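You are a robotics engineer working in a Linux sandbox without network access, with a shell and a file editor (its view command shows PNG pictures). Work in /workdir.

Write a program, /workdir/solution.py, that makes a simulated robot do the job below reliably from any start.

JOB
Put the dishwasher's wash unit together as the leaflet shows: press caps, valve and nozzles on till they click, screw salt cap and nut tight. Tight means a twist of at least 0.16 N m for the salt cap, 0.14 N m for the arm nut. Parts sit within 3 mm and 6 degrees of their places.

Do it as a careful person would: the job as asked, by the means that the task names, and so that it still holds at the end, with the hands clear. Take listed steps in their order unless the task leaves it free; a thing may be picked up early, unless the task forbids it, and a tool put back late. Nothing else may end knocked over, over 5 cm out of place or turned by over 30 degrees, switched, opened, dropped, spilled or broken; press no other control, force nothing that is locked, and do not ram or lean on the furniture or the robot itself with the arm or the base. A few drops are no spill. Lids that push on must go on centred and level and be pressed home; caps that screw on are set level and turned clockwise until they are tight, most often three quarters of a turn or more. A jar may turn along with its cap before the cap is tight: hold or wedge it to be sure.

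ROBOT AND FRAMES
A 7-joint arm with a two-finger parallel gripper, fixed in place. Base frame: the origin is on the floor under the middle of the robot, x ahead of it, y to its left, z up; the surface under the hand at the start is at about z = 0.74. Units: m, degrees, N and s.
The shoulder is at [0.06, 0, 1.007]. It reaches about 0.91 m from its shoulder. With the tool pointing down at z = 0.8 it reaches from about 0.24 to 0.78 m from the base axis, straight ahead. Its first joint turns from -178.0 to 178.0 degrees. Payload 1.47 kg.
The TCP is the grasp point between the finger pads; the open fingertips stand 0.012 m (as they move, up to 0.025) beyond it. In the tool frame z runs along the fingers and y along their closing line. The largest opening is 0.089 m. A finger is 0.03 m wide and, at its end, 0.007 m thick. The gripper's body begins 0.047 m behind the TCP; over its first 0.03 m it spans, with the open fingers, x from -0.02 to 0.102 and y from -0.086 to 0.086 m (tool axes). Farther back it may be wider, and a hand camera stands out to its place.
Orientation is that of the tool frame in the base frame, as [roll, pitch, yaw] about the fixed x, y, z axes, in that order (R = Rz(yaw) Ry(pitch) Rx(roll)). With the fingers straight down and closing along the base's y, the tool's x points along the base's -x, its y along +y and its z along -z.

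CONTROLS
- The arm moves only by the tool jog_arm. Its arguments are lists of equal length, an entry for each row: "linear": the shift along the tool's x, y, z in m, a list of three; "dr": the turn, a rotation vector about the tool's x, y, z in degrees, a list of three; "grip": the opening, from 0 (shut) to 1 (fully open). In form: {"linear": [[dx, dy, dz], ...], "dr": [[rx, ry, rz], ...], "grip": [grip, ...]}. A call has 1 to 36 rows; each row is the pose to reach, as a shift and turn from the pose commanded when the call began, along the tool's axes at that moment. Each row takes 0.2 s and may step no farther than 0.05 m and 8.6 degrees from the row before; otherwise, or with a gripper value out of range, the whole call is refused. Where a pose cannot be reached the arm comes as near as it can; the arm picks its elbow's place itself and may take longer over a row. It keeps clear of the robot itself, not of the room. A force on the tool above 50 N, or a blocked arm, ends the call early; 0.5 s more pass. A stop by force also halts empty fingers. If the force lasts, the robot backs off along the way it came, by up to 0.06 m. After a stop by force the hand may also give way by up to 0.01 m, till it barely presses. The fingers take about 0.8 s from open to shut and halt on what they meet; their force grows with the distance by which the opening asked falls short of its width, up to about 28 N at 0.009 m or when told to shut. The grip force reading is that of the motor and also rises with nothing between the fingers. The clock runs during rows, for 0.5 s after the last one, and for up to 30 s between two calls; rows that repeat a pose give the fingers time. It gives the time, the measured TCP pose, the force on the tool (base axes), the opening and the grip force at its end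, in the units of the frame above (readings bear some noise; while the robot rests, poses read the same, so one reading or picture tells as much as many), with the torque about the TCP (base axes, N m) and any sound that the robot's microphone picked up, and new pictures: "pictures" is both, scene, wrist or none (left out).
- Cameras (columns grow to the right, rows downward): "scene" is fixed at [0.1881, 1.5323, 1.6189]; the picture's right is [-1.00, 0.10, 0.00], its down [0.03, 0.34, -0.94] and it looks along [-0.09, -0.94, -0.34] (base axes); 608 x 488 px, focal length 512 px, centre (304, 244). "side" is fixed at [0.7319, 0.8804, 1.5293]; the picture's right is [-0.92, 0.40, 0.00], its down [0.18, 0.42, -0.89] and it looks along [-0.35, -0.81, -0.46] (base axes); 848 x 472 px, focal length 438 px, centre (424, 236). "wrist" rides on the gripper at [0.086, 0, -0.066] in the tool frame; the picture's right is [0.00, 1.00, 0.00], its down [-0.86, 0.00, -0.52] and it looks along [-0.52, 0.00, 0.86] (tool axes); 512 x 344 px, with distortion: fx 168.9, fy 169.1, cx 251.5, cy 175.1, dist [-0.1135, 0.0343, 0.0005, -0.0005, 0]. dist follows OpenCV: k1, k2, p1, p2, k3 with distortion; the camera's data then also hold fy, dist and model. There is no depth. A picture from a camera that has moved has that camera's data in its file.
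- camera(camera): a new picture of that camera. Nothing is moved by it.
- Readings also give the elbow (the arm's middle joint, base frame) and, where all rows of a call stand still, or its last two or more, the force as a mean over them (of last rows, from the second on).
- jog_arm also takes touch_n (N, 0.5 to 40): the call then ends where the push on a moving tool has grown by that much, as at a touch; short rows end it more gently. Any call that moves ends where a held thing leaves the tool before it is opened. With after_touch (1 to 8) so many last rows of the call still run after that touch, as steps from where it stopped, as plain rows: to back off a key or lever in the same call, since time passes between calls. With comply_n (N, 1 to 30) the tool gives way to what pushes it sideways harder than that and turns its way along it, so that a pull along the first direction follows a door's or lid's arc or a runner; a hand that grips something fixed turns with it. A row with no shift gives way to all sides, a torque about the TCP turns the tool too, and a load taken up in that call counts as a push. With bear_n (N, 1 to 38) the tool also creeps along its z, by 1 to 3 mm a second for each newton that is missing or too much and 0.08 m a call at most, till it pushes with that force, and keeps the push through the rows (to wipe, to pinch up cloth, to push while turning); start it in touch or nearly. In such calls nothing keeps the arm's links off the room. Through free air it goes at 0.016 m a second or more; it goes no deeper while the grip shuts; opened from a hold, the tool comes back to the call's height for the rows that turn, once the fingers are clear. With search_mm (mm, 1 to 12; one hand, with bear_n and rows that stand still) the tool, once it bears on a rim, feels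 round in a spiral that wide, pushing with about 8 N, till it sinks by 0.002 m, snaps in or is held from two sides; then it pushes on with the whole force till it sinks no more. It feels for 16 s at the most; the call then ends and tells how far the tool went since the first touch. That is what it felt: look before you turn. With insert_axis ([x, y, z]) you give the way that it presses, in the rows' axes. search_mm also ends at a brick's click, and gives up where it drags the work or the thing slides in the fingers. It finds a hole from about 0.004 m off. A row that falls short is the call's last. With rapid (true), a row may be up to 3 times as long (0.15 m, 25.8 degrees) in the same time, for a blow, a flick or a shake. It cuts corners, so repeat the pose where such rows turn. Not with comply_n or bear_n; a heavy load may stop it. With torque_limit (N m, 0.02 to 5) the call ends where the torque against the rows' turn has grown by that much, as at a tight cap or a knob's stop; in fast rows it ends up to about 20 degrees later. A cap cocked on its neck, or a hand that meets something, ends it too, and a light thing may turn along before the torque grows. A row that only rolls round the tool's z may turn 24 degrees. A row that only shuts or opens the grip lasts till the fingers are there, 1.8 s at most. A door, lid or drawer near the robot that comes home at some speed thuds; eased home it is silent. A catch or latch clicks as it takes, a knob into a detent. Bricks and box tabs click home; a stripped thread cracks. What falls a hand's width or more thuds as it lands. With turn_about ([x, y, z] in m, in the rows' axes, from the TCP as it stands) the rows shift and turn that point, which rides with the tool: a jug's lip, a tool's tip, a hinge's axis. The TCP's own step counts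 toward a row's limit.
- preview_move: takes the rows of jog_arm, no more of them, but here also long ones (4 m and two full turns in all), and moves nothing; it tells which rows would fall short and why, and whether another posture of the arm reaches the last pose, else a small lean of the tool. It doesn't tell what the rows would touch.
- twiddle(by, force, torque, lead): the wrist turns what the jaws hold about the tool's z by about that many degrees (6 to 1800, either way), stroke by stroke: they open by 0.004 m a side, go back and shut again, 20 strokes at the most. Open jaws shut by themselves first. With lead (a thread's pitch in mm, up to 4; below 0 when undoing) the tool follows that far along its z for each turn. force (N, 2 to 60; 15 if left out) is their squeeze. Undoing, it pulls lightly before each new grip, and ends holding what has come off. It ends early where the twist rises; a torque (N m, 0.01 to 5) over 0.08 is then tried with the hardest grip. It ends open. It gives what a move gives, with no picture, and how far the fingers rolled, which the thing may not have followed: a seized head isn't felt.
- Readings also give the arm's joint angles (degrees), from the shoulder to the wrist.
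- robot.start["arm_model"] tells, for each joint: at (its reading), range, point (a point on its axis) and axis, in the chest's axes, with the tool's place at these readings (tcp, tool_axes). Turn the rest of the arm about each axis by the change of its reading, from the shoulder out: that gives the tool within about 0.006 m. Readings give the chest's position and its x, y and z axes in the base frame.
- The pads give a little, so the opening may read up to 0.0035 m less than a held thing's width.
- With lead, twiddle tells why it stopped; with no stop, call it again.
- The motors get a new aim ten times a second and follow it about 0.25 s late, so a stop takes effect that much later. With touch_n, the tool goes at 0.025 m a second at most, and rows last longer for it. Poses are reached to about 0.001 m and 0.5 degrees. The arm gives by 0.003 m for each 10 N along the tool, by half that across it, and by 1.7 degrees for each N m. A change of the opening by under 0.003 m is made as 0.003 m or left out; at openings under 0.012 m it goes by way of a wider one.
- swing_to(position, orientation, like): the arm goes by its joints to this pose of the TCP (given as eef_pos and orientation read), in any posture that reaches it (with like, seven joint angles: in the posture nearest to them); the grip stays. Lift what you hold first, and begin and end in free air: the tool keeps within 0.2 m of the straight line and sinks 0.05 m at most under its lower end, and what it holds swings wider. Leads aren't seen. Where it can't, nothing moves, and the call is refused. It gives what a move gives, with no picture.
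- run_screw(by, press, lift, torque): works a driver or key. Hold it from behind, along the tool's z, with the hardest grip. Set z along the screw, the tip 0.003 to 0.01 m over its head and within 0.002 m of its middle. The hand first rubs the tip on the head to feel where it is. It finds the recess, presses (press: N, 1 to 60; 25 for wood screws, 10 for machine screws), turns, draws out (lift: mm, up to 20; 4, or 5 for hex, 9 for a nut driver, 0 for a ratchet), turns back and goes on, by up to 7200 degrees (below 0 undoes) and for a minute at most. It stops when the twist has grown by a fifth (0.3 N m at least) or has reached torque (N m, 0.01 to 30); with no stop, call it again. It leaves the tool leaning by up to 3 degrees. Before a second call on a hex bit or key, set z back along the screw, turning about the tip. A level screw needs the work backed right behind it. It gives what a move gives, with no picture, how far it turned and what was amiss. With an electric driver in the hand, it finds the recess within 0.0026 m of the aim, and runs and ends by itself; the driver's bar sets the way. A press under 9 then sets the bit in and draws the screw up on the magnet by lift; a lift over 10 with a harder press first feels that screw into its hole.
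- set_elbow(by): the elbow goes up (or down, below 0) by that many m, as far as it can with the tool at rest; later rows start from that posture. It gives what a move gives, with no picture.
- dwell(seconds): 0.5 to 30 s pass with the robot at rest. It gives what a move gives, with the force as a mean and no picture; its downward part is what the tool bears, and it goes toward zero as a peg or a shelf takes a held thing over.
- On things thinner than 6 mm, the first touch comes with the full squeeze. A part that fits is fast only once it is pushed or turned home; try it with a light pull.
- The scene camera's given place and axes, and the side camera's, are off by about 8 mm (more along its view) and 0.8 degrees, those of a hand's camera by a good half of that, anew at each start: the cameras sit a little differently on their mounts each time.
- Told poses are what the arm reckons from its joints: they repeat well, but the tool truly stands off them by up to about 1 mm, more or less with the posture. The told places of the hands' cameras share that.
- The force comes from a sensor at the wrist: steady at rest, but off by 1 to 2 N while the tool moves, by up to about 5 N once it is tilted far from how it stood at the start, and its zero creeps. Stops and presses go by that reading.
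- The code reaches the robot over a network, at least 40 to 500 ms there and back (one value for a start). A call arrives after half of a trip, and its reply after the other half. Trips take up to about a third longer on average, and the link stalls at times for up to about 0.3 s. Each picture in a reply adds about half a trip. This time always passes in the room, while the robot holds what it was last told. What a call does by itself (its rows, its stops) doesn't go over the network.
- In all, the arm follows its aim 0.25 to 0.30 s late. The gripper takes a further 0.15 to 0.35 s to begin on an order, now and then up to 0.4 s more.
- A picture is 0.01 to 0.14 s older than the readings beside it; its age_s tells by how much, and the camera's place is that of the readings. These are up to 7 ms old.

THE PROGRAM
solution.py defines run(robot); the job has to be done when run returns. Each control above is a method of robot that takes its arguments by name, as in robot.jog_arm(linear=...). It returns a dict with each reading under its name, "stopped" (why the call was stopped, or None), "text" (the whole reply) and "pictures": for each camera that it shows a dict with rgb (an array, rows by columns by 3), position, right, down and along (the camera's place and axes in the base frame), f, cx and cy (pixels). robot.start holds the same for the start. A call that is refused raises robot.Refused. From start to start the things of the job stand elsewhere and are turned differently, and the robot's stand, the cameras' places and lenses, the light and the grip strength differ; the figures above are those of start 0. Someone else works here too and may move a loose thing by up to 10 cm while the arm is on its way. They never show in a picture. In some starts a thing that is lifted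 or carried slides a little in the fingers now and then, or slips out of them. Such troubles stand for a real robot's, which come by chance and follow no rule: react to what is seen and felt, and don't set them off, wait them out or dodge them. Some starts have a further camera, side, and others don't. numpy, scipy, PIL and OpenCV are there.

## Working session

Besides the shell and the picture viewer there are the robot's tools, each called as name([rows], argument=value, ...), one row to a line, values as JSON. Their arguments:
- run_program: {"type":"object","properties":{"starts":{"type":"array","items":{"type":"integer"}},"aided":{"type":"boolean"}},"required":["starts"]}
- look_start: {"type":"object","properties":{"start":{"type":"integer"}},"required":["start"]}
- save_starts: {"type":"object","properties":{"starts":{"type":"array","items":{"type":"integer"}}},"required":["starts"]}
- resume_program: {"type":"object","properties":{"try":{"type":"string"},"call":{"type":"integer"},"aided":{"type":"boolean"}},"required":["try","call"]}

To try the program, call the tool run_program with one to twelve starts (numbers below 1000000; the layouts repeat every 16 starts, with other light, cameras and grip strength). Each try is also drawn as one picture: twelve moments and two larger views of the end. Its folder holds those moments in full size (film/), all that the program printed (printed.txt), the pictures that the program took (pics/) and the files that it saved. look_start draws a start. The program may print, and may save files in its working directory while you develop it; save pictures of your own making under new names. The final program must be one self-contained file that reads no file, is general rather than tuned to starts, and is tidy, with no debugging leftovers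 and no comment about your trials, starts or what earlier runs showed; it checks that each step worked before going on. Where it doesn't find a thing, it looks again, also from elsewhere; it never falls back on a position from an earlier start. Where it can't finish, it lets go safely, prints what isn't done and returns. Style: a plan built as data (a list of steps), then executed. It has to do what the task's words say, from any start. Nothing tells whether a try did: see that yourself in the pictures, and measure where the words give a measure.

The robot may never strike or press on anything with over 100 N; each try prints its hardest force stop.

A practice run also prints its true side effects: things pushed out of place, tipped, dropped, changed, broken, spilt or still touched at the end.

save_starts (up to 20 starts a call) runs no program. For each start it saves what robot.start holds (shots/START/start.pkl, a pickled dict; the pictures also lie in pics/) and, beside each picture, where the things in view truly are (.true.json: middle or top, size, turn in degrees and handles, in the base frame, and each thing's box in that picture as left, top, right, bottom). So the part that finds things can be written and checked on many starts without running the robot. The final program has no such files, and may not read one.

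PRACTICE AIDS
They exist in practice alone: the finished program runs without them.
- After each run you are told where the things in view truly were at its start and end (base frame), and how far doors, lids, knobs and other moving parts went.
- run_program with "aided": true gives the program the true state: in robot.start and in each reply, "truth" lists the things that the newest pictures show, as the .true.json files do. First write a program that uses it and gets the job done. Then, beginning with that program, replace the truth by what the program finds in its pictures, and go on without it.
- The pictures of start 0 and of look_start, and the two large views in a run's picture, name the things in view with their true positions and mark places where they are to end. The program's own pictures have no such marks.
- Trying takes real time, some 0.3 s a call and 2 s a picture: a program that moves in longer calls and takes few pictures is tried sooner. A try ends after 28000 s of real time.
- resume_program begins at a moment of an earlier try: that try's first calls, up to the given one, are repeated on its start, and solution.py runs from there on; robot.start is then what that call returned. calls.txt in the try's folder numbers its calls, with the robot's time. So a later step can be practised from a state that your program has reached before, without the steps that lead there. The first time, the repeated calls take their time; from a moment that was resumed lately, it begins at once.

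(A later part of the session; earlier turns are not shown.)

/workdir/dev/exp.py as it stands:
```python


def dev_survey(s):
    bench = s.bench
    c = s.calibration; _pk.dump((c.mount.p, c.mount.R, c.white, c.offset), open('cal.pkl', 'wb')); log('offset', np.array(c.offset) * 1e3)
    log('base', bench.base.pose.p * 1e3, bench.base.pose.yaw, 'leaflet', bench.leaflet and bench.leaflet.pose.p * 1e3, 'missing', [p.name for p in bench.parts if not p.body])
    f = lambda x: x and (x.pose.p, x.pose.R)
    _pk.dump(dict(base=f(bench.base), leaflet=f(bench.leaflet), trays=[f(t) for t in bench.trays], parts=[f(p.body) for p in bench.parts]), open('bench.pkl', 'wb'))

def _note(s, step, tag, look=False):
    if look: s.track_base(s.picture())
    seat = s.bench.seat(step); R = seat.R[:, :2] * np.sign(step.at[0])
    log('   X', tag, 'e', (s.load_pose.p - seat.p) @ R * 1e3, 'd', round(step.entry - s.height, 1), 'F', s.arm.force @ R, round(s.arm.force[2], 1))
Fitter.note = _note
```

```bash
cd /workdir && n=$(grep -a -n 'stops so far' runs/011_start22/log.txt | head -1 | cut -d: -f1); sed -n "$((n-16)),$((n+8))p" runs/011_start22/log.txt | cut -c1-330; echo; grep -a -h -A9 'TROUBLE the part slipped' runs/011_start24/log.txt | cut -c1-200;  grep -a -h -B6 'TROUBLE the part slipped' runs/011_start24/log.txt | cut -c1-220
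```

```text
   X push23 e [-0.09  0.16] d 4.4 F [0.62 0.33] 19.1
   sinks 0.21
  #216 t462 jog_arm 8  p[479.9, 389.8, 821.0] F[1.4, 0.4, 4.8] Tz-0.01 w15.5/27 j3,7 20,39
  #217 t464 jog_arm 1  p[479.9, 389.8, 821.0] F[0.1, -0.2, -0.2] Tz-0.01 w25.2/0 j3,7 20,39
  #218 t465 jog_arm 3  p[479.2, 389.7, 844.5] F[0.3, -0.5, -0.3] Tz-0.01 w25.2/0 j3,7 21,39
  #219 picture
   base [-0.15  0.01 -0.72] 0.06 0.89 96
   press aim [ 0.41  0.15 -0.13]
  #220 t467 jog_arm 1  p[479.3, 389.7, 844.2] F[0.2, -0.5, -0.2] Tz-0.01 w0.0/20 j3,7 21,39
  #221 t468 jog_arm 2  p[479.3, 389.7, 844.2] F[0.2, -0.2, -0.2] Tz-0.01 w0.0/20 j3,7 21,39
  #222 t471 jog_arm 15 {'touch_n': 3} p[479.3, 390.1, 833.4] F[0.1, -0.3, 0.4] Tz-0.01 w0.0/20 j3,7 20,39 stopped in row 10: the force on the tool changed by as much as was asked; the commanded pose now lies on the row's line, as far along as the tool got
   top met [-0.49  0.18  3.51]
  #223 t473 jog_arm 6  p[479.4, 389.9, 833.3] F[0.0, -0.6, 8.0] Tz-0.01 w0.0/23 j3,7 21,39
   press 12 F [-0.34 -0.56  8.39] at [-0.39 -0.02  3.41]
  #224 t475 jog_arm 6  p[479.3, 389.9, 833.2] F[-1.1, -1.1, 16.3] Tz-0.02 w0.0/22 j3,7 21,39
   press 19 F [-1.39 -0.86 16.42] at [-0.49 -0.02  3.31]
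  #225 t476 jog_arm 5  p[478.6, 388.6, 829.3] F[-0.2, -0.7, 0.5] Tz-0.01 w0.0/21 j3,7 20,39 heard: snap stops so far: 1, the hardest at 50 N stopped in row 5: the force on the tool passed its limit at 50 N (the readings are from after the stop); the commanded pose is now the measured one
   press 26 F [ 0.06 -0.71 20.61] at [-1.19 -1.32 -0.59]
  #226 t479 jog_arm 8  p[482.2, 392.4, 840.3] F[0.0, -0.2, -0.3] Tz-0.02 w0.0/20 j3,7 21,39 stops so far: 1, the hardest at 50 N
  #227 t480 jog_arm 5  p[481.4, 391.7, 885.3] F[0.3, -0.2, -0.3] Tz-0.01 w0.0/20 j3,7 22,37 stops so far: 1, the hardest at 50 N
  #228 picture
   base [ 0.11  0.18 -0.49] -0.05 0.99 147
   check [-0.48 -0.42 -0.  ] 0.0 0.95
===== lay the sump sieve (72, -52)
  #229 t485 jog_arm 16  p[222.4, 690.2, 809.4] F[-0.2, -0.4, -0.2] Tz-0.02 w0.0/20 j3,7 28,9 stops so far: 1, the hardest at 50 N

   TROUBLE the part slipped out of the fingers
  #331 t616 jog_arm 1  p[622.8, 146.4, 844.2] F[-0.1, 0.0, -0.1] Tz0.01 w10.0/0 j3,7 14,-25
  #332 t618 jog_arm 5  p[622.7, 146.0, 889.6] F[0.1, 0.0, -0.1] Tz0.01 w10.0/0 j3,7 14,-26
  #333 t620 jog_arm 7  p[622.5, 146.7, 1119.1] F[0.3, 0.1, -0.3] Tz0.01 w10.0/0 j3,7 15,-27
  #334 t621 swing_t 0 {'position': [0.45, 0.1, 1.12], 'orientation': [180.0, 0.0, 14.62], 'like': [14.62, 0.0, 0.0, 100.0, 0.0, 80.0, 0.0]} p[446.8, 100.8, 1120.3] F[-0.2, 0.0, -0.1] Tz0.01 w10.0/0 j3
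  #335 t624 jog_arm 11  p[350.8, 159.2, 898.4] F[-0.3, 0.0, -0.3] Tz0.01 w10.0/0 j3,7 6,-5
  #336 picture
  #337 t626 jog_arm 7  p[467.5, 253.3, 898.5] F[-0.2, -0.1, -0.3] Tz0.01 w10.0/0 j3,7 10,-2
  #338 picture
  #339 t629 jog_arm 7  p[375.3, 362.0, 898.6] F[-0.1, 0.1, -0.2] Tz0.00 w10.0/0 j3,7 19,-1
   hover [-0.58 -0.65  0.22] 0.84
  #327 t611 jog_arm 5 {'touch_n': 4} p[622.5, 146.9, 770.9] F[-0.1, -0.1, -0.2] Tz0.01 w45.2/0 j3,7 12,-23
  #328 t613 jog_arm 1  p[622.4, 146.9, 770.5] F[-0.1, 0.1, 0.5] Tz0.01 w36.0/28 j3,7 12,-24
   in hand [ 0.08 -0.4  26.5 ] roll 30 tilt 0
  #329 picture
  #330 t615 jog_arm 15  p[622.9, 146.4, 844.3] F[-0.1, 0.1, -0.2] Tz0.01 w0.0/23 j3,7 14,-25 stopped in row 5: the held thing left the tool; the commanded pose is now the measured one
   TROUBLE the part slipped out of the fingers
```

```bash
cd /workdir && for w in 'check valve' 'float cap' 'drain cover'; do echo "#### $w"; for d in runs/011_start*; do echo "$(basename $d | cut -c10-) $(awk -v w="$w" '/^=====/{h=$0} h ~ w && /^   X (begin|push|missed)/{sub(/.* d /,"");gsub(/F \[.*\]/,"@");printf "%s | ", $0} h ~ w && /heard/{printf "H "} h ~ w && /top met/{printf "P%s ", $NF} h ~ w && /^   press [0-9]/{printf "p%s ", $2} h ~ w && /sinks/{printf "s%s ", $2} h~w && /TROUBLE/{printf "! "}' $d/log.txt | cut -c1-170)"; done; done
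```

```text
#### check valve
17 0.6 @ 2.8 | 1.6 @ 7.5 | 3.3 @ 13.1 | 4.5 @ 19.7 | s0.2 P6.31] p12 p19 p26 H p32 
18 1.0 @ 3.9 | 1.8 @ 7.3 | 3.6 @ 12.9 | 4.8 @ 18.2 | s0.23 P5.81] p12 p19 H p26 
19 0.8 @ 4.0 | 2.3 @ 10.3 | 3.8 @ 14.6 | 4.7 @ 19.8 | s0.22 P5.81] p12 p19 H p26 
20 1.9 @ 4.4 | 3.2 @ 7.1 | H 7.5 @ 8.8 | 
21 0.6 @ 3.0 | 2.1 @ 9.6 | 3.8 @ 16.0 | 4.5 @ 20.6 | s0.19 P6.31] p12 p19 p26 H p32 
22 0.7 @ 3.8 | 1.7 @ 7.9 | 3.4 @ 13.1 | 4.4 @ 19.1 | s0.21 P3.51] p12 p19 H p26 
23 0.8 @ 2.6 | 2.2 @ 7.8 | 3.5 @ 12.0 | 4.6 @ 17.5 | s0.23 P4.51] p12 p19 H p26 
24 0.6 @ 3.8 | 2.1 @ 9.5 | 3.6 @ 16.1 | 4.6 @ 21.1 | s0.2 P4.41] p12 p19 p26 H p32 
29 0.8 @ 3.4 | 1.6 @ 7.0 | 2.3 @ 13.1 | 3.8 @ 16.8 | s0.19 P5.31] p12 p19 p26 H p32 
30 ! 2.1 @ 4.1 | 3.5 @ 7.0 | H 7.4 @ 9.1 | 
31 1.8 @ 4.0 | 3.6 @ 7.7 | H 8.0 @ 8.3 | 
32 1.1 @ 3.9 | 3.3 @ 9.0 | 5.1 @ 17.2 | H 8.8 @ 12.9 | 
#### float cap
17 P1.81] p12 H p19 
18 P2.11] p12 p19 H p26 
19 P2.11] p12 H p19 
20 P1.91] p12 p19 H p26 
21 P2.61] p12 p19 H p26 
22 P1.11] p12 p19 H p26 
23 P1.81] p12 p19 p26 H p32 
24 P1.51] p12 p19 p26 H p32 
29 P2.11] p12 H p19 
30 P1.71] p12 p19 H p26 
31 P1.91] p12 p19 H p26 
32 P1.81] p12 p19 H p26 
#### drain cover
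17 P1.81] p12 H p19 
18 P1.81] p12 p19 H p26 
19 P1.81] p12 p19 H p26 
20 ! ! ! ! ! ! 
21 P2.31] p12 p19 H p26 
22 P0.61] p12 p19 H p26 
23 ! ! P1.71] p12 p19 p26 H p32 
24 P1.31] p12 p19 H p26 
29 P1.91] p12 H p19 
30 P1.61] p12 p19 H p26 
31 P1.91] p12 H p19 
32 P1.81] p12 H p19 
```

```bash
cd /workdir && cat build.sh && wc -l src/* && cat src/00_head* src/10_shapes*
```

```text
#!/bin/bash
# build.sh dev  -> solution.py with recorder;  build.sh -> final (lines marked #dev stripped)
cd /workdir
(cat src/*.py; echo; echo "def log(*a): pass"; echo "def dev_survey(s): pass") > dev/sol.py
if [ "$1" = dev ]; then cat src/*.py dev/rec.py dev/exp.py > solution.py; else cat src/*.py | grep -v '#dev$' > solution.py; fi
  109 src/00_head.py
  246 src/10_shapes.py
  375 src/20_vision.py
  205 src/30_arm.py
  157 src/40_bench.py
  241 src/50_looking.py
  190 src/60_handling.py
  385 src/70_fitting.py
 1908 total
"""Puts the dishwasher's wash unit together as its leaflet shows.

All things are found in the hand camera's pictures by fitting their known outlines. The camera's mount is
calibrated on the unit's base first. Then PLAN is worked through: each part is looked at, taken, checked in the
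fingers, set on its seat by feel, pressed or screwed home, and checked in its place.

Lengths are metres and angles degrees, except in the tables of shapes and seats, which are in millimetres.
"""
import copy
import re
from dataclasses import dataclass, field, replace
from functools import cached_property

import cv2
import numpy as np
from scipy import ndimage
from scipy.optimize import linear_sum_assignment
from scipy.spatial.transform import Rotation

MM = 0.001
UP = np.array([0.0, 0.0, 1.0])
TABLE_Z = 0.74
SHOULDER = np.array([0.06, 0.0, 1.007])
CAMERA = np.array([0.086, 0.0, -0.066])
FULL_OPENING = 0.0888


# ---------------------------------------------------------------------------------------------------- geometry

def unit(v):
    return v / (np.linalg.norm(v, axis=-1, keepdims=True) + 1e-12)


def turn(axis, degrees):
    return Rotation.from_rotvec(np.asarray(axis, float) * degrees, degrees=True).as_matrix()


def wrap(degrees, period=360.0):
    return (degrees + period / 2) % period - period / 2


def heading(v):
    return np.degrees(np.arctan2(v[1], v[0]))


def level(degrees):
    """The level unit vector with this heading."""
    return turn(UP, degrees)[:, 0]


def azimuth(point):
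    return heading(point - SHOULDER)


def at_height(point, z):
    return np.array([point[0], point[1], z])


def apart(a, b):
    """The level distance of two points."""
    return float(np.hypot(a[0] - b[0], a[1] - b[1]))


@dataclass(frozen=True, eq=False)
class Pose:
    p: np.ndarray
    R: np.ndarray = field(default_factory=lambda: np.eye(3))

    def __call__(self, points):
        return np.asarray(points) @ self.R.T + self.p

    def __matmul__(self, other):
        return Pose(self(other.p), self.R @ other.R)

    def local(self, points):
        return (np.asarray(points) - self.p) @ self.R

    def inverse(self):
        return Pose(-self.p @ self.R, self.R.T)

    def moved(self, shift):
        return Pose(self.p + shift, self.R)

    def nudged(self, twist):
        """Shifted by twist[:3] and turned about its own origin by twist[3:] (radians), in the outer frame."""
        return Pose(self.p + twist[:3], Rotation.from_rotvec(twist[3:]).as_matrix() @ self.R)

    def turned(self, axis, degrees, about):
        R = turn(axis, degrees)
        return Pose(about + R @ (self.p - about), R @ self.R)

    @property
    def yaw(self):
        return heading(self.R[:, 0])

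    @property
    def lean(self):
        """The angle between its z axis and the vertical."""
        return float(np.degrees(np.arccos(np.clip(self.R[2, 2], -1, 1))))


def standing(point, yaw=0.0):
    return Pose(np.asarray(point, float), turn(UP, yaw))


def fingertip(opening):
    """How far the fingertips stand beyond the TCP; the fingers swing on links."""
    return np.sqrt(0.0547 ** 2 - (0.035 - (FULL_OPENING - opening) / 2) ** 2) - 0.030


# ------------------------------------------------------------------------------------------------------ shapes

def circle(r, z, x=0, y=0, outside=0):
    """An edge on an upward face; outside is +1 where it is brighter outside, -1 where darker, 0 where unknown."""
    a = np.linspace(0, 2 * np.pi, int(np.clip(2.5 * r, 16, 48)), endpoint=False)
    points = np.c_[x + r * np.cos(a), y + r * np.sin(a), z + 0 * a]
    return points * MM, np.c_[np.sin(a), -np.cos(a), 0 * a], np.full(len(a), outside)


def polygon(corners, z, outside=0, spacing=5, trim=2):
    """Straight edges on an upward face, the corners given clockwise."""
    points, tangents = [], []
    for a, b in zip(corners, corners[1:] + corners[:1]):
        a, b = np.array([*a, z], float), np.array([*b, z], float)
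        length = np.linalg.norm(b - a)
        along = np.linspace(trim, length - trim, max(2, int(length / spacing)))
        points.append(a + along[:, None] * unit(b - a))
        tangents.append(np.tile(unit(b - a), (len(along), 1)))
    points = np.vstack(points)
    return points * MM, np.vstack(tangents), np.full(len(points), outside)


def rectangle(length, width, z, x=0, y=0, **style):
    a, b = length / 2, width / 2
    return polygon([(x - a, y + b), (x + a, y + b), (x + a, y - b), (x - a, y - b)], z, **style)


def drum(r, z0, z1, x=0, y=0):
    return np.array([r, z0, z1, x, y]) * MM


def block(length, width, z0, z1, x=0, y=0):
    """A box as its middle and its half sizes."""
    return np.array([[x, y, (z0 + z1) / 2], [length / 2, width / 2, (z1 - z0) / 2]]) * MM


@dataclass(frozen=True, eq=False)
class Shape:
    """A thing in its own frame, z up from its foot.

    Drums and blocks are its solids. The edges on its upward faces, the rims and sides of the outlined drums and
    the sides of the rods show in pictures, and from close by the details too; so does its colour, at the points
    of face but not at those of ground."""
    drums: tuple = ()
    blocks: tuple = ()
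    edges: tuple = ()
    details: tuple = ()
    outlined: tuple = ()
    rods: tuple = ()
    colour: str = "grey"
    face: np.ndarray = None
    ground: np.ndarray = None
    period: float = 0

    def outline(self, eye):
        """The points, tangents and brightness signs of the edges that show from the eye."""
        edges = self.edges + (self.details if np.linalg.norm(eye) < 0.18 else ())
        found = [[column[eye[2] > edge[0][:, 2]] for column in edge] for edge in edges]
        for r, z0, z1, x, y in self.outlined:
            for z, outward in ((z1, 1), (z0, -1)):
                points, tangents, signs = circle(r / MM, z / MM, x / MM, y / MM)
                in_front = ((eye - points) * (points - [x, y, z])).sum(1) > 0
                shown = in_front | (outward * (eye[2] - z) > 0)
                found.append((points[shown], tangents[shown], signs[shown]))
        for r, z0, z1, x, y in self.outlined + self.rods:
            distance = apart(eye, (x, y))
            if distance > 1.5 * r:
                heights = np.linspace(z0, z1, int((z1 - z0) / 0.003) + 2)[1:-1, None]
                for side in (1, -1):
                    rim = r * level(heading(eye - [x, y, 0]) + side * np.degrees(np.arccos(r / distance)))
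                    found.append((rim + [x, y, 0] + heights * UP, np.tile(UP, (len(heights), 1)),
                                  np.zeros(len(heights))))
        return [np.concatenate(column) for column in zip(*found)]

    def hides(self, eye, points, margin):
        """Which points lie behind its solids, these grown by the margin, as seen from the eye."""
        rays = points - eye + 1e-9
        spans = []
        for r, z0, z1, x, y in self.drums:
            a, b = (rays[:, :2] ** 2).sum(1), rays[:, :2] @ (eye[:2] - [x, y])
            square = b * b - a * (apart(eye, (x, y)) ** 2 - (r + margin) ** 2)
            root = np.sqrt(np.maximum(square, 0))
            ends = (np.array([[z0 - margin], [z1 + margin]]) - eye[2]) / rays[:, 2]
            spans.append((np.maximum((-b - root) / a, ends.min(0)), np.minimum((-b + root) / a, ends.max(0))))
        for middle, half in self.blocks:
            ends = (np.array([middle - half - margin, middle + half + margin])[:, None] - eye) / rays
            spans.append((ends.min(0).max(1), ends.max(0).min(1)))
        hidden = np.zeros(len(points), bool)
        for enter, leave in spans:
            hidden |= (enter < leave) & (enter < 1) & (leave > 0)
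        return hidden

    def distance(self, points):
        """How far the points are from its solids; below 0 inside."""
        nearest = np.full(points.shape[:-1], np.inf)
        outside = [np.stack([np.hypot(points[..., 0] - x, points[..., 1] - y) - r,
                             abs(points[..., 2] - (z0 + z1) / 2) - (z1 - z0) / 2], -1)
                   for r, z0, z1, x, y in self.drums]
        outside += [abs(points - middle) - half for middle, half in self.blocks]
        for d in outside:
            nearest = np.minimum(nearest, np.linalg.norm(np.maximum(d, 0), axis=-1) + np.minimum(d.max(-1), 0))
        return nearest

    @cached_property
    def skin(self):
        """Points spread over the tops and sides of its solids."""
        points = []
        for r, z0, z1, x, y in self.drums:
            points += [circle(k * r / MM, z / MM, x / MM, y / MM)[0][::int(1 / k)]
                       for z in np.linspace(z0, z1, int((z1 - z0) / 0.01) + 2) for k in (1, 0.4)]
        for middle, half in self.blocks:
            spacing = 0.006 if np.median(half) < 0.1 else 0.012
            axes = [np.linspace(-h, h, int(2 * h / spacing) + 2) for h in half]
            grid = np.stack(np.meshgrid(*axes), -1).reshape(-1, 3)
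            points.append(middle + grid[(abs(grid[:, :2]) == half[:2]).any(1) | (grid[:, 2] == half[2])])
        return np.vstack(points)


def round_shape(colour, r, height, hole=0, chamfer=0, under=(), rings=()):
    """A drum with a hole or spot in its top, perhaps chamfered, perhaps standing on a wider one."""
    walls = (drum(r, under[0][2] / MM if under else 0, height - chamfer), *under)
    crown = (drum(r - chamfer, height - chamfer, height),) if chamfer else ()
    mouth = (circle(hole, height, outside=1),) if hole else ()
    edges = rings + (mouth if hole > 2 else ())
    details = (mouth if hole <= 2 else ()) + ((circle(r - chamfer, height),) if chamfer else ())
    face = np.vstack([circle(hole + k * (r - hole), height)[0] for k in (0.3, 0.5, 0.7)])
    ground = circle(walls[-1][0] / MM + 5, 0)[0]
    return Shape(drums=crown + walls, outlined=walls, edges=edges, details=details, colour=colour, face=face,
                 ground=ground)


def patch(xs, ys, z):
    return np.array([(x, y, z) for x in xs for y in ys]) * MM


DECK, BASE_SIZE = 40, (280, 190)
DRAIN, SOCKET, FLOAT_POST, SALT_NECK = (-94, 52), (-32, 60), (30, 60), (96, 52)
FILTER_WELL, RECESS, SPINDLE = (-88, -50), (72, -52), (0, 0)
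WELLS = ((DRAIN, 20.5, 23.5, 10.2), (SOCKET, 8.3, 11.5, 8.1), (SALT_NECK, 16.9, 20.5, 13.2),
         (FILTER_WELL, 27.3, 30.5, 12.2))
SPIGOTS = (-109, -77, -45, 45, 77, 109)

BASE = Shape(
    blocks=(block(*BASE_SIZE, 0, DECK), block(16, 20, 12, 28, -94, 105), block(16, 20, 12, 28, 94, 105)),
    drums=(drum(5, DECK, DECK + 80), drum(4, DECK, DECK + 34, *FLOAT_POST), drum(3, DECK, DECK + 19, *DRAIN),
           *(drum(outer, DECK, DECK + rim, *at) for at, _, outer, rim in WELLS)),
    edges=(*(circle(inner, DECK + rim, *at, outside=1) for at, inner, _, rim in WELLS),
           rectangle(88, 36, DECK + 0.2, *RECESS, outside=1),
           rectangle(266.5, 176.5, DECK + 0.4, outside=-1, trim=10)),
    rods=(drum(5, DECK + 10, DECK + 58),),
    face=patch(range(-120, 130, 10), (-12, 12, 22), DECK), period=360)
LEAFLET = Shape(blocks=(block(420, 297, -3, 0, 0, 148.5),), edges=(rectangle(420, 297, 0, 0, 148.5, spacing=10),),
                colour="paper", face=patch(range(-200, 210, 10), (4, 8), 0), period=360)
TRAY_FLOOR, TRAY_SIZE = 4, (308, 248)
TRAY = Shape(blocks=(*(block(308, 5, 0, 12, 0, y) for y in (-121.5, 121.5)),
                     *(block(5, 248, 0, 12, x, 0) for x in (-151.5, 151.5))),
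             edges=(rectangle(308, 248, 12, spacing=8, trim=12),),
             colour="teal", face=patch(range(-140, 141, 20), (-110, -100, 100, 110), 12), period=180)
SIEVE = Shape(blocks=(block(100, 48, 0, 3), block(30, 11, 3, 22)), edges=(rectangle(100, 48, 3, spacing=3),),
              colour="mesh", face=patch((-42, -36, -30, -24, 24, 30, 36, 42), range(-16, 17, 4), 3),
              ground=rectangle(112, 60, 0)[0], period=180)
SPRAY_ARM = Shape(
    blocks=(block(240, 22, 0, 14), block(140, 28, 0, 14)),
    drums=(drum(18, 0, 14), *(drum(4, 14, 22, x) for x in SPIGOTS)),
    edges=(circle(5.4, 14, outside=1), *(circle(3.8, 22, x, outside=-1) for x in SPIGOTS),
           polygon([(-120, 10.5), (0, 15.5), (120, 10.5), (120, -10.5), (0, -15.5), (-120, -10.5)], 14, trim=6)),
    rods=tuple(drum(4, 14, 22, x) for x in SPIGOTS),
    face=patch((-95, -90, -63, -58, -30, -20, 20, 30, 58, 63, 90, 95), (-6, 0, 6), 14),
    ground=rectangle(252, 48, 0, spacing=10)[0], period=180)


@dataclass(frozen=True, eq=False)
class Kind:
    """A kind of part: its shape, its top, how far below the top the fingers reach, and its width across y and x."""
    shape: Shape
    top: float
    hold: float
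    widths: tuple


KINDS = {
    "salt strainer": Kind(round_shape("green", 16, 26, rings=(circle(13.3, 26, outside=1),)), 26, 10, (32,)),
    "float": Kind(round_shape("white", 13, 20, hole=4.1), 20, 15, (26,)),
    "drain rotor": Kind(round_shape("yellow", 7, 25, hole=2.9, under=(drum(18, 0, 2),)), 25, 11, (14,)),
    "salt cap": Kind(round_shape("black", 26, 31, chamfer=1.9), 31, 13, (51,)),
    "float cap": Kind(round_shape("green", 8, 15, chamfer=1.9), 15, 11, (16,)),
    "drain cover": Kind(round_shape("white", 28, 30.5), 31, 20, (56,)),
    "fine filter": Kind(round_shape("grey", 26.6, 32, hole=23.2), 32, 16, (53,)),
    "check valve": Kind(round_shape("red", 8, 26, hole=3.3, chamfer=1.9), 26, 14, (16,)),
    "sump sieve": Kind(SIEVE, 22, 15, (11, 30)),
    "coarse filter": Kind(round_shape("blue", 7, 46, under=(drum(22.3, 0, 30),), rings=(circle(19.6, 30, outside=1),)),
                          46, 12, (14,)),
    "feed tower": Kind(round_shape("black", 15, 42, hole=5.9), 42, 16, (30,)),
    "bearing ring": Kind(round_shape("red", 13, 10, hole=5.9), 10, 8, (26,)),
    "spray arm": Kind(SPRAY_ARM, 14, 11, (36,)),
    "arm nut": Kind(round_shape("grey", 14, 18, chamfer=1.9), 18, 13, (28,)),
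    "blue nozzle": Kind(round_shape("blue", 8, 18, hole=1.4, chamfer=1.9), 18, 13, (16,)),
    "orange nozzle": Kind(round_shape("orange", 8, 18, hole=1.4, chamfer=1.9), 18, 13, (16,)),
}


# -------------------------------------------------------------------------------------------------------- the plan

@dataclass(frozen=True, eq=False)
class Step:
    """What is done, with which part, and the part's place on the base or on the part named by on.

    The heights are those of its foot over the deck: it passes over what it is to cover, meets its guide at entry,
    comes to rest there under a light push, and ends at home. A screw has a pitch and is tight at the torque."""
    action: str
    part: str = ""
    at: tuple = None
    on: str = ""
    over: float = 0
    entry: float = 0
    rest: float = 0
    home: float = 0
    pitch: float = 0
    torque: float = 0

    def __str__(self):
        return f"{self.action} the {self.part or 'wash unit'}"


PLAN = [
    Step("survey"),
    Step("lay", "salt strainer", SALT_NECK, entry=13.2),
    Step("lay", "float", FLOAT_POST, entry=33.7),
    Step("lay", "drain rotor", DRAIN, entry=19),
    Step("screw", "salt cap", SALT_NECK, over=26, entry=14, rest=6.9, home=1, pitch=4, torque=0.16),
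    Step("press", "float cap", FLOAT_POST, entry=33.7, rest=27.2, home=25.9),
    Step("press", "drain cover", DRAIN, over=25, entry=11, rest=1.3),
    Step("lay", "fine filter", FILTER_WELL, entry=12.2),
    Step("press", "check valve", SOCKET, entry=8.4, rest=8.4),
    Step("lay", "sump sieve", RECESS, entry=5.2),
    Step("lay", "coarse filter", FILTER_WELL, entry=32, rest=2.6, home=2.6),
    Step("lay", "feed tower", SPINDLE, entry=80),
    Step("lay", "bearing ring", SPINDLE, entry=80, rest=42, home=42),
    Step("lay", "spray arm", SPINDLE, entry=80, rest=52, home=52),
    Step("screw", "arm nut", SPINDLE, entry=80, rest=76.5, home=69.1, pitch=1.25, torque=0.14),
    *(Step("press", f"{colour} nozzle", (side * x, 0), on="spray arm", entry=74.2, rest=74.2, home=66)
      for colour, x in (("blue", 45), ("blue", 77), ("orange", 109)) for side in (-1, 1)),
    Step("align", "spray arm"),
    Step("inspect"),
]
```

```bash
cd /workdir && cat src/20_vision*
```

```text
# ---------------------------------------------------------------------------------------------------- pictures

@dataclass(eq=False)
class Body:
    shape: Shape
    pose: Pose

    @property
    def skin(self):
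        return self.pose(self.shape.skin)

    def gap_to(self, points):
        return self.shape.distance(self.pose.local(points)).min(initial=1.0)

    def overlaps(self, other):
        near = apart(self.pose.p, other.pose.p) < 0.4
        return near and min(self.gap_to(other.skin), other.gap_to(self.skin)) < -0.0015


def sample(image, uv, how=cv2.INTER_LINEAR):
    """The image's values at these pixels."""
    count = uv.size // 2
    grid = np.zeros((count // 256 + 1, 256, 2), np.float32)
    grid.reshape(-1, 2)[:count] = uv.reshape(-1, 2)
    values = cv2.remap(image, grid, None, how, borderMode=cv2.BORDER_REPLICATE)
    return values.reshape(-1, *image.shape[2:])[:count].reshape(uv.shape[:-1] + image.shape[2:])


def ramp(value, zero, one):
    return np.clip((value - zero) / (one - zero), 0, 1)


HUES = {"blue": (-0.33, 0.47), "yellow": (0.15, -0.72), "orange": (0.52, -0.55), "red": (0.8, -0.08),
        "green": (-0.45, -0.42), "teal": (-0.25, -0.06), "wood": (0.19, -0.25)}
LIGHTNESS = {"white": (0.15, 0.45, 8, 9), "grey": (-0.6, -0.25, 0.45, 0.75), "black": (-9, -8, -0.35, 0.05),
             "paper": (-9, -8, 8, 9), "mesh": (-1.0, -0.6, 8, 9)}


def colour_likeness(image, free, colour):
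    """Hues are told by log(R/G) and log(B/G); neutral tones by their lightness against the ground nearby."""
    logs = np.log(image + 8)
    chroma = logs[..., ::2] - logs[..., 1:2]
    strength = np.linalg.norm(chroma, axis=2)

    def hue(name):
        typical = np.array(HUES[name])
        agreement = chroma @ unit(typical) / (strength + 1e-6)
        return ramp(strength / np.linalg.norm(typical), 0.45, 0.75) * ramp(agreement, 0.88, 0.96)

    if colour in HUES:
        return hue(colour).astype(np.float32)
    ground = (np.maximum(hue("teal"), hue("wood")) + 0.01) * free + 1e-6
    light = ndimage.gaussian_filter((logs[..., 2] * ground)[::4, ::4], 6) / ndimage.gaussian_filter(ground[::4, ::4], 6)
    lightness = logs.max(2) - cv2.resize(light, image.shape[1::-1])
    a, b, c, d = LIGHTNESS[colour]
    return (ramp(strength, 0.22, 0.12) * ramp(lightness, a, b) * ramp(lightness, d, c)).astype(np.float32)


@dataclass(frozen=True, eq=False)
class Calibration:
    """The camera's pose against its told one, the steady offset in the tool's told place, and the colour of white."""
    mount: Pose = Pose(np.zeros(3))
    offset: tuple = (0, 0, 0)
    white: tuple = (1, 1, 1)


class Picture:
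    """A picture of the hand camera, with the tool's pose and the part of it that the hand leaves free."""

    def __init__(self, reply, calibration):
        shot = reply["pictures"]["wrist"]
        self.image = cv2.GaussianBlur(shot["rgb"].astype(np.float32), (0, 0), 0.6)
        self.told = Pose(np.array(shot["position"]), np.column_stack([shot["right"], shot["down"], shot["along"]]))
        self.focal = np.array([shot["f"], shot.get("fy", shot["f"])])
        self.centre = np.array([shot["cx"], shot["cy"]]) - 0.5
        self.distortion = shot.get("dist", np.zeros(5))
        self.tool = tool_pose(reply)
        self.opening = reply["grip_width"]
        self.adopt(calibration)

    def adopt(self, calibration):
        self.camera = self.told.moved(calibration.offset) @ calibration.mount
        self.white = calibration.white
        self.maps = {}
        self.free = np.zeros(self.image.shape[:2], np.uint8)
        self.free[4:262, 4:-4] = 1
        tip, inner = fingertip(self.opening), self.opening / 2
        for side in (1, -1):
            finger = [(x, side * y, z) for x in (-0.017, 0.017)
                      for y, z in ((inner - 0.001, tip + 0.002), (inner + 0.010, tip + 0.002),
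                                   (inner - 0.001, tip - 0.04), (inner + 0.018, tip - 0.04))]
            link = [(x, side * y, z) for x in (-0.02, 0.022)
                    for y, z in ((inner - 0.001, tip - 0.036), (inner + 0.034, tip - 0.036),
                                 (0.01, -0.047), (inner + 0.05, -0.047))]
            for corners in (finger, link):
                hull = cv2.convexHull(self.project(self.tool(corners)).astype(np.int32))
                cv2.fillConvexPoly(self.free, hull, 0)

    def project(self, points):
        local = self.camera.local(points)
        depth = np.maximum(local[..., 2], 1e-3)
        x, y = np.clip(local[..., 0] / depth, -4, 4), np.clip(local[..., 1] / depth, -4, 4)
        k1, k2, p1, p2, k3 = self.distortion
        r2 = x * x + y * y
        gain = 1 + r2 * (k1 + r2 * (k2 + r2 * k3))
        bent = np.stack([x * gain + 2 * p1 * x * y + p2 * (r2 + 2 * x * x),
                         y * gain + p1 * (r2 + 2 * y * y) + 2 * p2 * x * y], -1)
        return self.centre + self.focal * bent

    def shows(self, points, blockers=(), margin=0.0015):
        """Which points are in the picture, and hidden neither by the hand nor by the blockers."""
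        shown = sample(self.free, self.project(points), cv2.INTER_NEAREST) > 0
        for other in blockers:
            hidden = other.shape.hides(other.pose.local(self.camera.p), other.pose.local(points).reshape(-1, 3), margin)
            shown &= ~hidden.reshape(shown.shape)
        return shown

    def tinted(self):
        """The picture in its hues alone, in which black and white look the same."""
        twin, balanced = copy.copy(self), (self.image / self.white).astype(np.float32)
        twin.image = 2.5 * (balanced - balanced.mean(2, keepdims=True))
        return twin

    def colours(self, points):
        return sample(self.image, self.project(points))

    def likeness(self, colour):
        """For each pixel, 0 to 1: how well it agrees with the named colour."""
        if colour not in self.maps:
            self.maps[colour] = colour_likeness(self.image / self.white, self.free, colour)
        return self.maps[colour]

    def outline(self, body, blockers=()):
        """The body's edges as they should show here: points, pixels, pixel normals and brightness signs."""
        eye = body.pose.local(self.camera.p)
        points, tangents, signs = body.shape.outline(eye)
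        placed = body.pose(points)
        shown = self.shows(placed, blockers) & ~body.shape.hides(eye, points, -0.0003)
        placed, tangents = placed[shown], tangents[shown] @ body.pose.R.T
        pixels = self.project(placed)
        along = unit(self.project(placed + 1e-4 * tangents) - pixels)
        return placed, pixels, np.c_[along[:, 1], -along[:, 0]], signs[shown]

    def edge_offsets(self, pixels, normals, signs, reach):
        """How far along each normal the best edge lies (pixels), and how strong it is."""
        steps = np.arange(-reach - 1, reach + 1.01, 0.25)
        line = pixels[:, None] + steps[None, :, None] * normals[:, None]
        across = normals[:, None, ::-1] * [0.8, -0.8]
        profile = sum(sample(self.image, line + k * across, cv2.INTER_CUBIC) for k in (-1, 0, 1)) / 3
        strength = edge_strength(profile[:, 4:] - profile[:, :-4], signs[:, None])
        steps = steps[2:-2]
        before, here, after = strength[:, :-2], strength[:, 1:-1], strength[:, 2:]
        peaks = np.where((here >= before) & (here > after), here, 0)
        best = (peaks * np.exp(-(steps[1:-1] / reach) ** 2)).argmax(1)
        rows = np.arange(len(best))
        a, b, c = before[rows, best], here[rows, best], after[rows, best]
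        return steps[best + 1] + 0.125 * np.clip((a - c) / (a - 2 * b + c - 1e-6), -1, 1), peaks[rows, best]


def edge_strength(slope, signs):
    return np.where(signs == 0, np.sqrt((slope ** 2).mean(-1)), slope.mean(-1) * signs)


def tool_pose(reply):
    return Pose(np.array(reply["eef_pos"], float),
                Rotation.from_euler("xyz", reply["orientation"], degrees=True).as_matrix())


# ---------------------------------------------------------------------------------------------- fitting outlines

WEAKEST_EDGE = 3.0
EDGE_NOISE = 0.5
LOOSE, FIXED = 1.0, 1e-5


def edge_equations(picture, body, blockers, reach):
    """Weighted equations on the shift of the body's edge points: points, gradients, misses; and the counts."""
    points, pixels, normals, signs = picture.outline(body, blockers)
    if len(points) == 0:
        return points, points, np.zeros(0), np.zeros(2)
    offsets, strength = picture.edge_offsets(pixels, normals, signs, reach)
    gradients = np.column_stack([((picture.project(points + 1e-5 * axis) - pixels) * normals).sum(1) / 1e-5
                                 for axis in np.eye(3)])
    trust = np.clip(strength / WEAKEST_EDGE - 0.7, 0, 1) / (1 + (offsets / (0.35 * reach)) ** 2)
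    weight = np.sqrt(trust) / EDGE_NOISE
    matched = (strength > WEAKEST_EDGE) & (abs(offsets) < 0.9)
    return points, gradients * weight[:, None], offsets * weight, np.array([matched.sum(), len(points)])


def fit(body, pictures, spread, blockers=(), axes=np.eye(3), reaches=(4, 3, 2, 1.5, 1.5)):
    """Moves the body onto its edges. spread tells how far it may shift along the axes and turn about them.

    Returns the body, the share of its edge points that match, and their number."""
    start, twist = body.pose, np.zeros(6)
    both = np.kron(np.eye(2), axes)
    prior = both @ np.diag(1 / np.asarray(spread, float) ** 2) @ both.T
    counts = np.zeros(2)
    for reach in reaches:
        normal, right, counts = prior.copy(), -prior @ twist, np.zeros(2)
        for picture in pictures:
            points, gradients, misses, count = edge_equations(picture, body, blockers, reach)
            rows = np.c_[gradients, np.cross(points - body.pose.p, gradients)]
            normal += rows.T @ rows
            right += rows.T @ misses
            counts += count
        twist += np.linalg.solve(normal, right)
        body = Body(body.shape, start.nudged(twist))
    return body, counts[0] / max(counts[1], 1), int(counts[1])


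def likeliest(body, picture, poses, blockers=()):
    """The body at the one of these nearby poses at which most of its edges show."""
    points, _, normals, signs = picture.outline(body, blockers)
    if len(points) == 0:
        return body
    pixels = picture.project(np.array([pose(body.pose.local(points)) for pose in poses]))
    slope = sample(picture.image, pixels + normals / 2) - sample(picture.image, pixels - normals / 2)
    votes = np.sqrt(np.clip(edge_strength(slope, signs), 0, 10 * WEAKEST_EDGE)).sum(1)
    return Body(body.shape, poses[votes.argmax()])


def locate(body, picture, blockers, rise=0.0007):
    """Fits a body that stands within a few millimetres of its pose; returns it and the share of matching edges."""
    if body.shape.colour == "mesh" and body.pose.p[2] < TABLE_Z + 0.02:
        picture = picture.tinted()
    steps = np.arange(-0.004, 0.0041, 0.0004)
    body = likeliest(body, picture, [body.pose.moved((x, y, 0)) for x in steps for y in steps], blockers)
    reaches = (4, 3, 2, 1.5, 1.5) if body.shape.period else (1.5, 1.5, 1.5)
    return fit(body, [picture], (0.01, 0.01, rise, FIXED, FIXED, 0.1), blockers, reaches=reaches)[:2]


def has_slid(load, first, picture):
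    """Whether the body held in the tool's frame shows shifted between the first picture and this one."""
    region = np.zeros_like(first.free)
    cv2.fillConvexPoly(region, cv2.convexHull(first.project(first.tool(load.skin)).astype(np.int32)), 1)
    v, u = np.nonzero(cv2.dilate(region, np.ones((5, 1))) & cv2.erode(first.free, np.ones((7, 3))))
    before, now = (np.sqrt(abs(cv2.Sobel(np.log(p.image + 20), cv2.CV_32F, 0, 1)).sum(2)) for p in (first, picture))
    agreement = {shift: np.corrcoef(before[v, u], sample(now, np.c_[u, v + shift]))[0, 1]
                 for shift in np.arange(-9, 9.1, 0.25)}
    best = max(agreement, key=agreement.get)
    log('   slid', best, round(agreement[best], 2), round(agreement[0], 2))  #dev
    return abs(best) > 1.3 and agreement[best] > agreement[0] + 0.12


def reading_offset(pictures):
    """The part of the gap between the told places of tool and camera that does not turn with the tool."""
    rows = [np.c_[picture.tool.R, np.eye(3)] for picture in pictures] + [np.c_[np.zeros((3, 3)), 0.3 * np.eye(3)]]
    gaps = [picture.tool.p - picture.told.p for picture in pictures] + [np.zeros(3)]
    return np.linalg.lstsq(np.vstack(rows), np.concatenate(gaps), rcond=None)[0][3:]


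def calibrate(base, pictures, mount):
    """Fits the base's place on the table together with the camera's mount, from pictures at several wrist turns.

    The base's grey deck is the measure of white. Returns the base, the calibration and the share of matching edges."""
    offset = reading_offset(pictures)
    prior = np.diag(1 / np.array([LOOSE, LOOSE, 0.0003, FIXED, FIXED, LOOSE] + [0.01] * 3 + [0.02] * 3) ** 2)
    start, twist = base.pose, np.zeros(12)
    for reach in (9, 7, 5, 4, 3, 2, 2, 1.5, 1.5):
        normal, right, counts = prior.copy(), -prior @ twist, np.zeros(2)
        for picture in pictures:
            picture.adopt(Calibration(mount.nudged(twist[6:]), offset))
            points, gradients, misses, count = edge_equations(picture, base, (), reach)
            axes = picture.told.R
            rows = np.c_[gradients, np.cross(points - base.pose.p, gradients),
                         -gradients @ axes, -np.cross(points - picture.camera.p, gradients) @ axes]
            normal += rows.T @ rows
            right += rows.T @ misses
            counts += count
        twist += np.linalg.solve(normal, right)
        base = Body(base.shape, start.nudged(twist[:6]))
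    face = base.pose(base.shape.face)
    white = np.median(np.vstack([picture.colours(face)[picture.shows(face)] for picture in pictures]), axis=0)
    tool_z = pictures[0].told.R.T @ pictures[0].tool.R[:, 2]
    calibration = Calibration(mount.nudged(twist[6:]).moved((base.pose.p[2] - TABLE_Z) * tool_z), offset,
                              white / white.mean())
    for picture in pictures:
        picture.adopt(calibration)
    return standing(at_height(base.pose.p, TABLE_Z), base.pose.yaw), calibration, counts[0] / max(counts[1], 1)


# ------------------------------------------------------------------------------------------------ finding things

def templates(shape, rest, height, cell):
    """For each turn of the thing as it rests: kernels for its colour and for the run of its edges near this height."""
    points, tangents, _ = shape.outline(rest.local(10 * UP))
    points, tangents = rest(points), tangents @ rest.R.T
    near = (abs(points[:, 2] - height) < 0.016) & (abs(tangents[:, 2]) < 0.9)
    points, tangents, face = points[near], tangents[near], rest(shape.face)
    runs = np.arctan2(tangents[:, 1], tangents[:, 0])
    size = np.linalg.norm(points[:, :2], axis=1).max()
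    half = int(size / cell) + 3
    period = shape.period or 360 * (45 < rest.lean < 135)

    def kernel(at, values):
        cells = np.rint(at[:, :2] / cell).astype(int).clip(-half, half) + half
        grid = np.zeros((2 * half + 1,) * 2, np.float32)
        np.add.at(grid, (cells[:, 1], cells[:, 0]), values / len(at))
        return grid

    for yaw in np.arange(0, period, min(20, np.degrees(2.5 * cell / size))) if period else [0]:
        R, doubled = turn(UP, yaw), 2 * (runs + np.radians(yaw))
        yield yaw, [kernel(face @ R.T, 1), *(kernel(points @ R.T, w) for w in (1, np.cos(doubled), np.sin(doubled)))]


def candidates(shape, rest, pictures, middle, radius, floor, blockers, cell, count):
    """The likeliest poses of a thing that rests on this floor, from the pictures laid over one another at its top."""
    height = float(np.median(rest(shape.face)[:, 2]))
    steps = np.arange(-radius, radius, cell)
    grid = np.stack([*np.meshgrid(middle[0] + steps, middle[1] + steps), np.full((len(steps),) * 2, floor + height)], -1)
    colour, along, aslant, total = np.zeros((4, *grid.shape[:2]), np.float32)
    for picture in pictures:
        rays = grid - picture.camera.p
        weight = (rays[..., 2] / (rays ** 2).sum(-1)) ** 2 * (np.hypot(rays[..., 0], rays[..., 1]) < -1.7 * rays[..., 2])
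        weight[weight > 0] *= picture.shows(grid[weight > 0], blockers)
        pixels = picture.project(grid)
        view = cv2.GaussianBlur(np.log(sample(picture.image, pixels) + 20), (0, 0), 0.7)
        gx, gy = (cv2.Sobel(view, cv2.CV_32F, *order, scale=1 / 8) for order in ((1, 0), (0, 1)))
        energy = (gx ** 2 + gy ** 2).mean(2) + 0.02 ** 2
        colour += weight * sample(picture.likeness(shape.colour), pixels)
        along += weight * (gy ** 2 - gx ** 2).mean(2) / energy
        aslant += weight * -2 * (gx * gy).mean(2) / energy
        total += weight
    seen = (total > 0).astype(np.float32)
    colour, along, aslant = (layer / (total + 1e-6) for layer in (colour, along, aslant))
    best, best_yaw = np.zeros((2, *seen.shape))
    for yaw, (face, edge, cosine, sine) in templates(shape, rest, height, cell):
        edges = cv2.filter2D(along, -1, cosine) + cv2.filter2D(aslant, -1, sine)
        score = np.maximum(edges, 0) * cv2.filter2D(colour, -1, face) / np.maximum(cv2.filter2D(seen, -1, edge), 0.6)
        best_yaw[score > best] = yaw
        best = np.maximum(best, score)
    peaks = np.argwhere((best == ndimage.maximum_filter(best, 9)) & (best > 0.04))
    peaks = sorted(map(tuple, peaks), key=lambda at: -best[at])[:count]
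    return [standing(at_height(grid[at], floor), best_yaw[at]) @ rest for at in peaks]


def colour_share(body, pictures, blockers=(), points=None):
    """How much of the body's colour shows at its face, or at other points of its frame."""
    points = body.pose(body.shape.face if points is None else points)
    values = [sample(p.likeness(body.shape.colour), p.project(points))[p.shows(points, blockers)] for p in pictures]
    values = np.concatenate(values)
    return float(values.mean()) if len(values) else 0.0


def best_views(body, pictures, blockers, count=4):
    """The pictures that show the body best."""
    face = body.pose(body.shape.face)

    def worth(picture):
        ray = face.mean(0) - picture.camera.p
        return picture.shows(face, blockers).mean() * (ray[2] / (ray @ ray)) ** 2

    ranked = sorted(pictures, key=worth, reverse=True)
    return [p for p in ranked[:count] if worth(p) >= 0.2 * worth(ranked[0])]


def judge(body, pictures, spread, blockers):
    """Fits the body; returns it and a score from 0 to 1 for how well its edges and its colour agree."""
    pictures = best_views(body, pictures, blockers)
    body, edges, count = fit(body, pictures, spread, blockers)
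    score = edges * colour_share(body, pictures, blockers) ** 0.5 * min(1, count / 20)
    if body.shape.ground is not None and body.pose.p[2] < TABLE_Z + 0.02:
        score *= 1 - 0.6 * colour_share(body, pictures, [body, *blockers], body.shape.ground) ** 2
    return body, score


def search(shape, pictures, middle, radius, blockers=(), rest=Pose(np.zeros(3)), floor=TABLE_Z + 0.002, cell=0.0015,
           count=4):
    """The places where a thing of this shape may be, as (score, body), the best first."""
    spread = [0.01, 0.01, 0.002, FIXED, FIXED, 0.1]
    found = [judge(Body(shape, pose), pictures, spread, blockers)[::-1]
             for pose in candidates(shape, rest, pictures, middle, radius, floor, blockers, cell, count)]
    return sorted(found, key=lambda entry: -entry[0])
```

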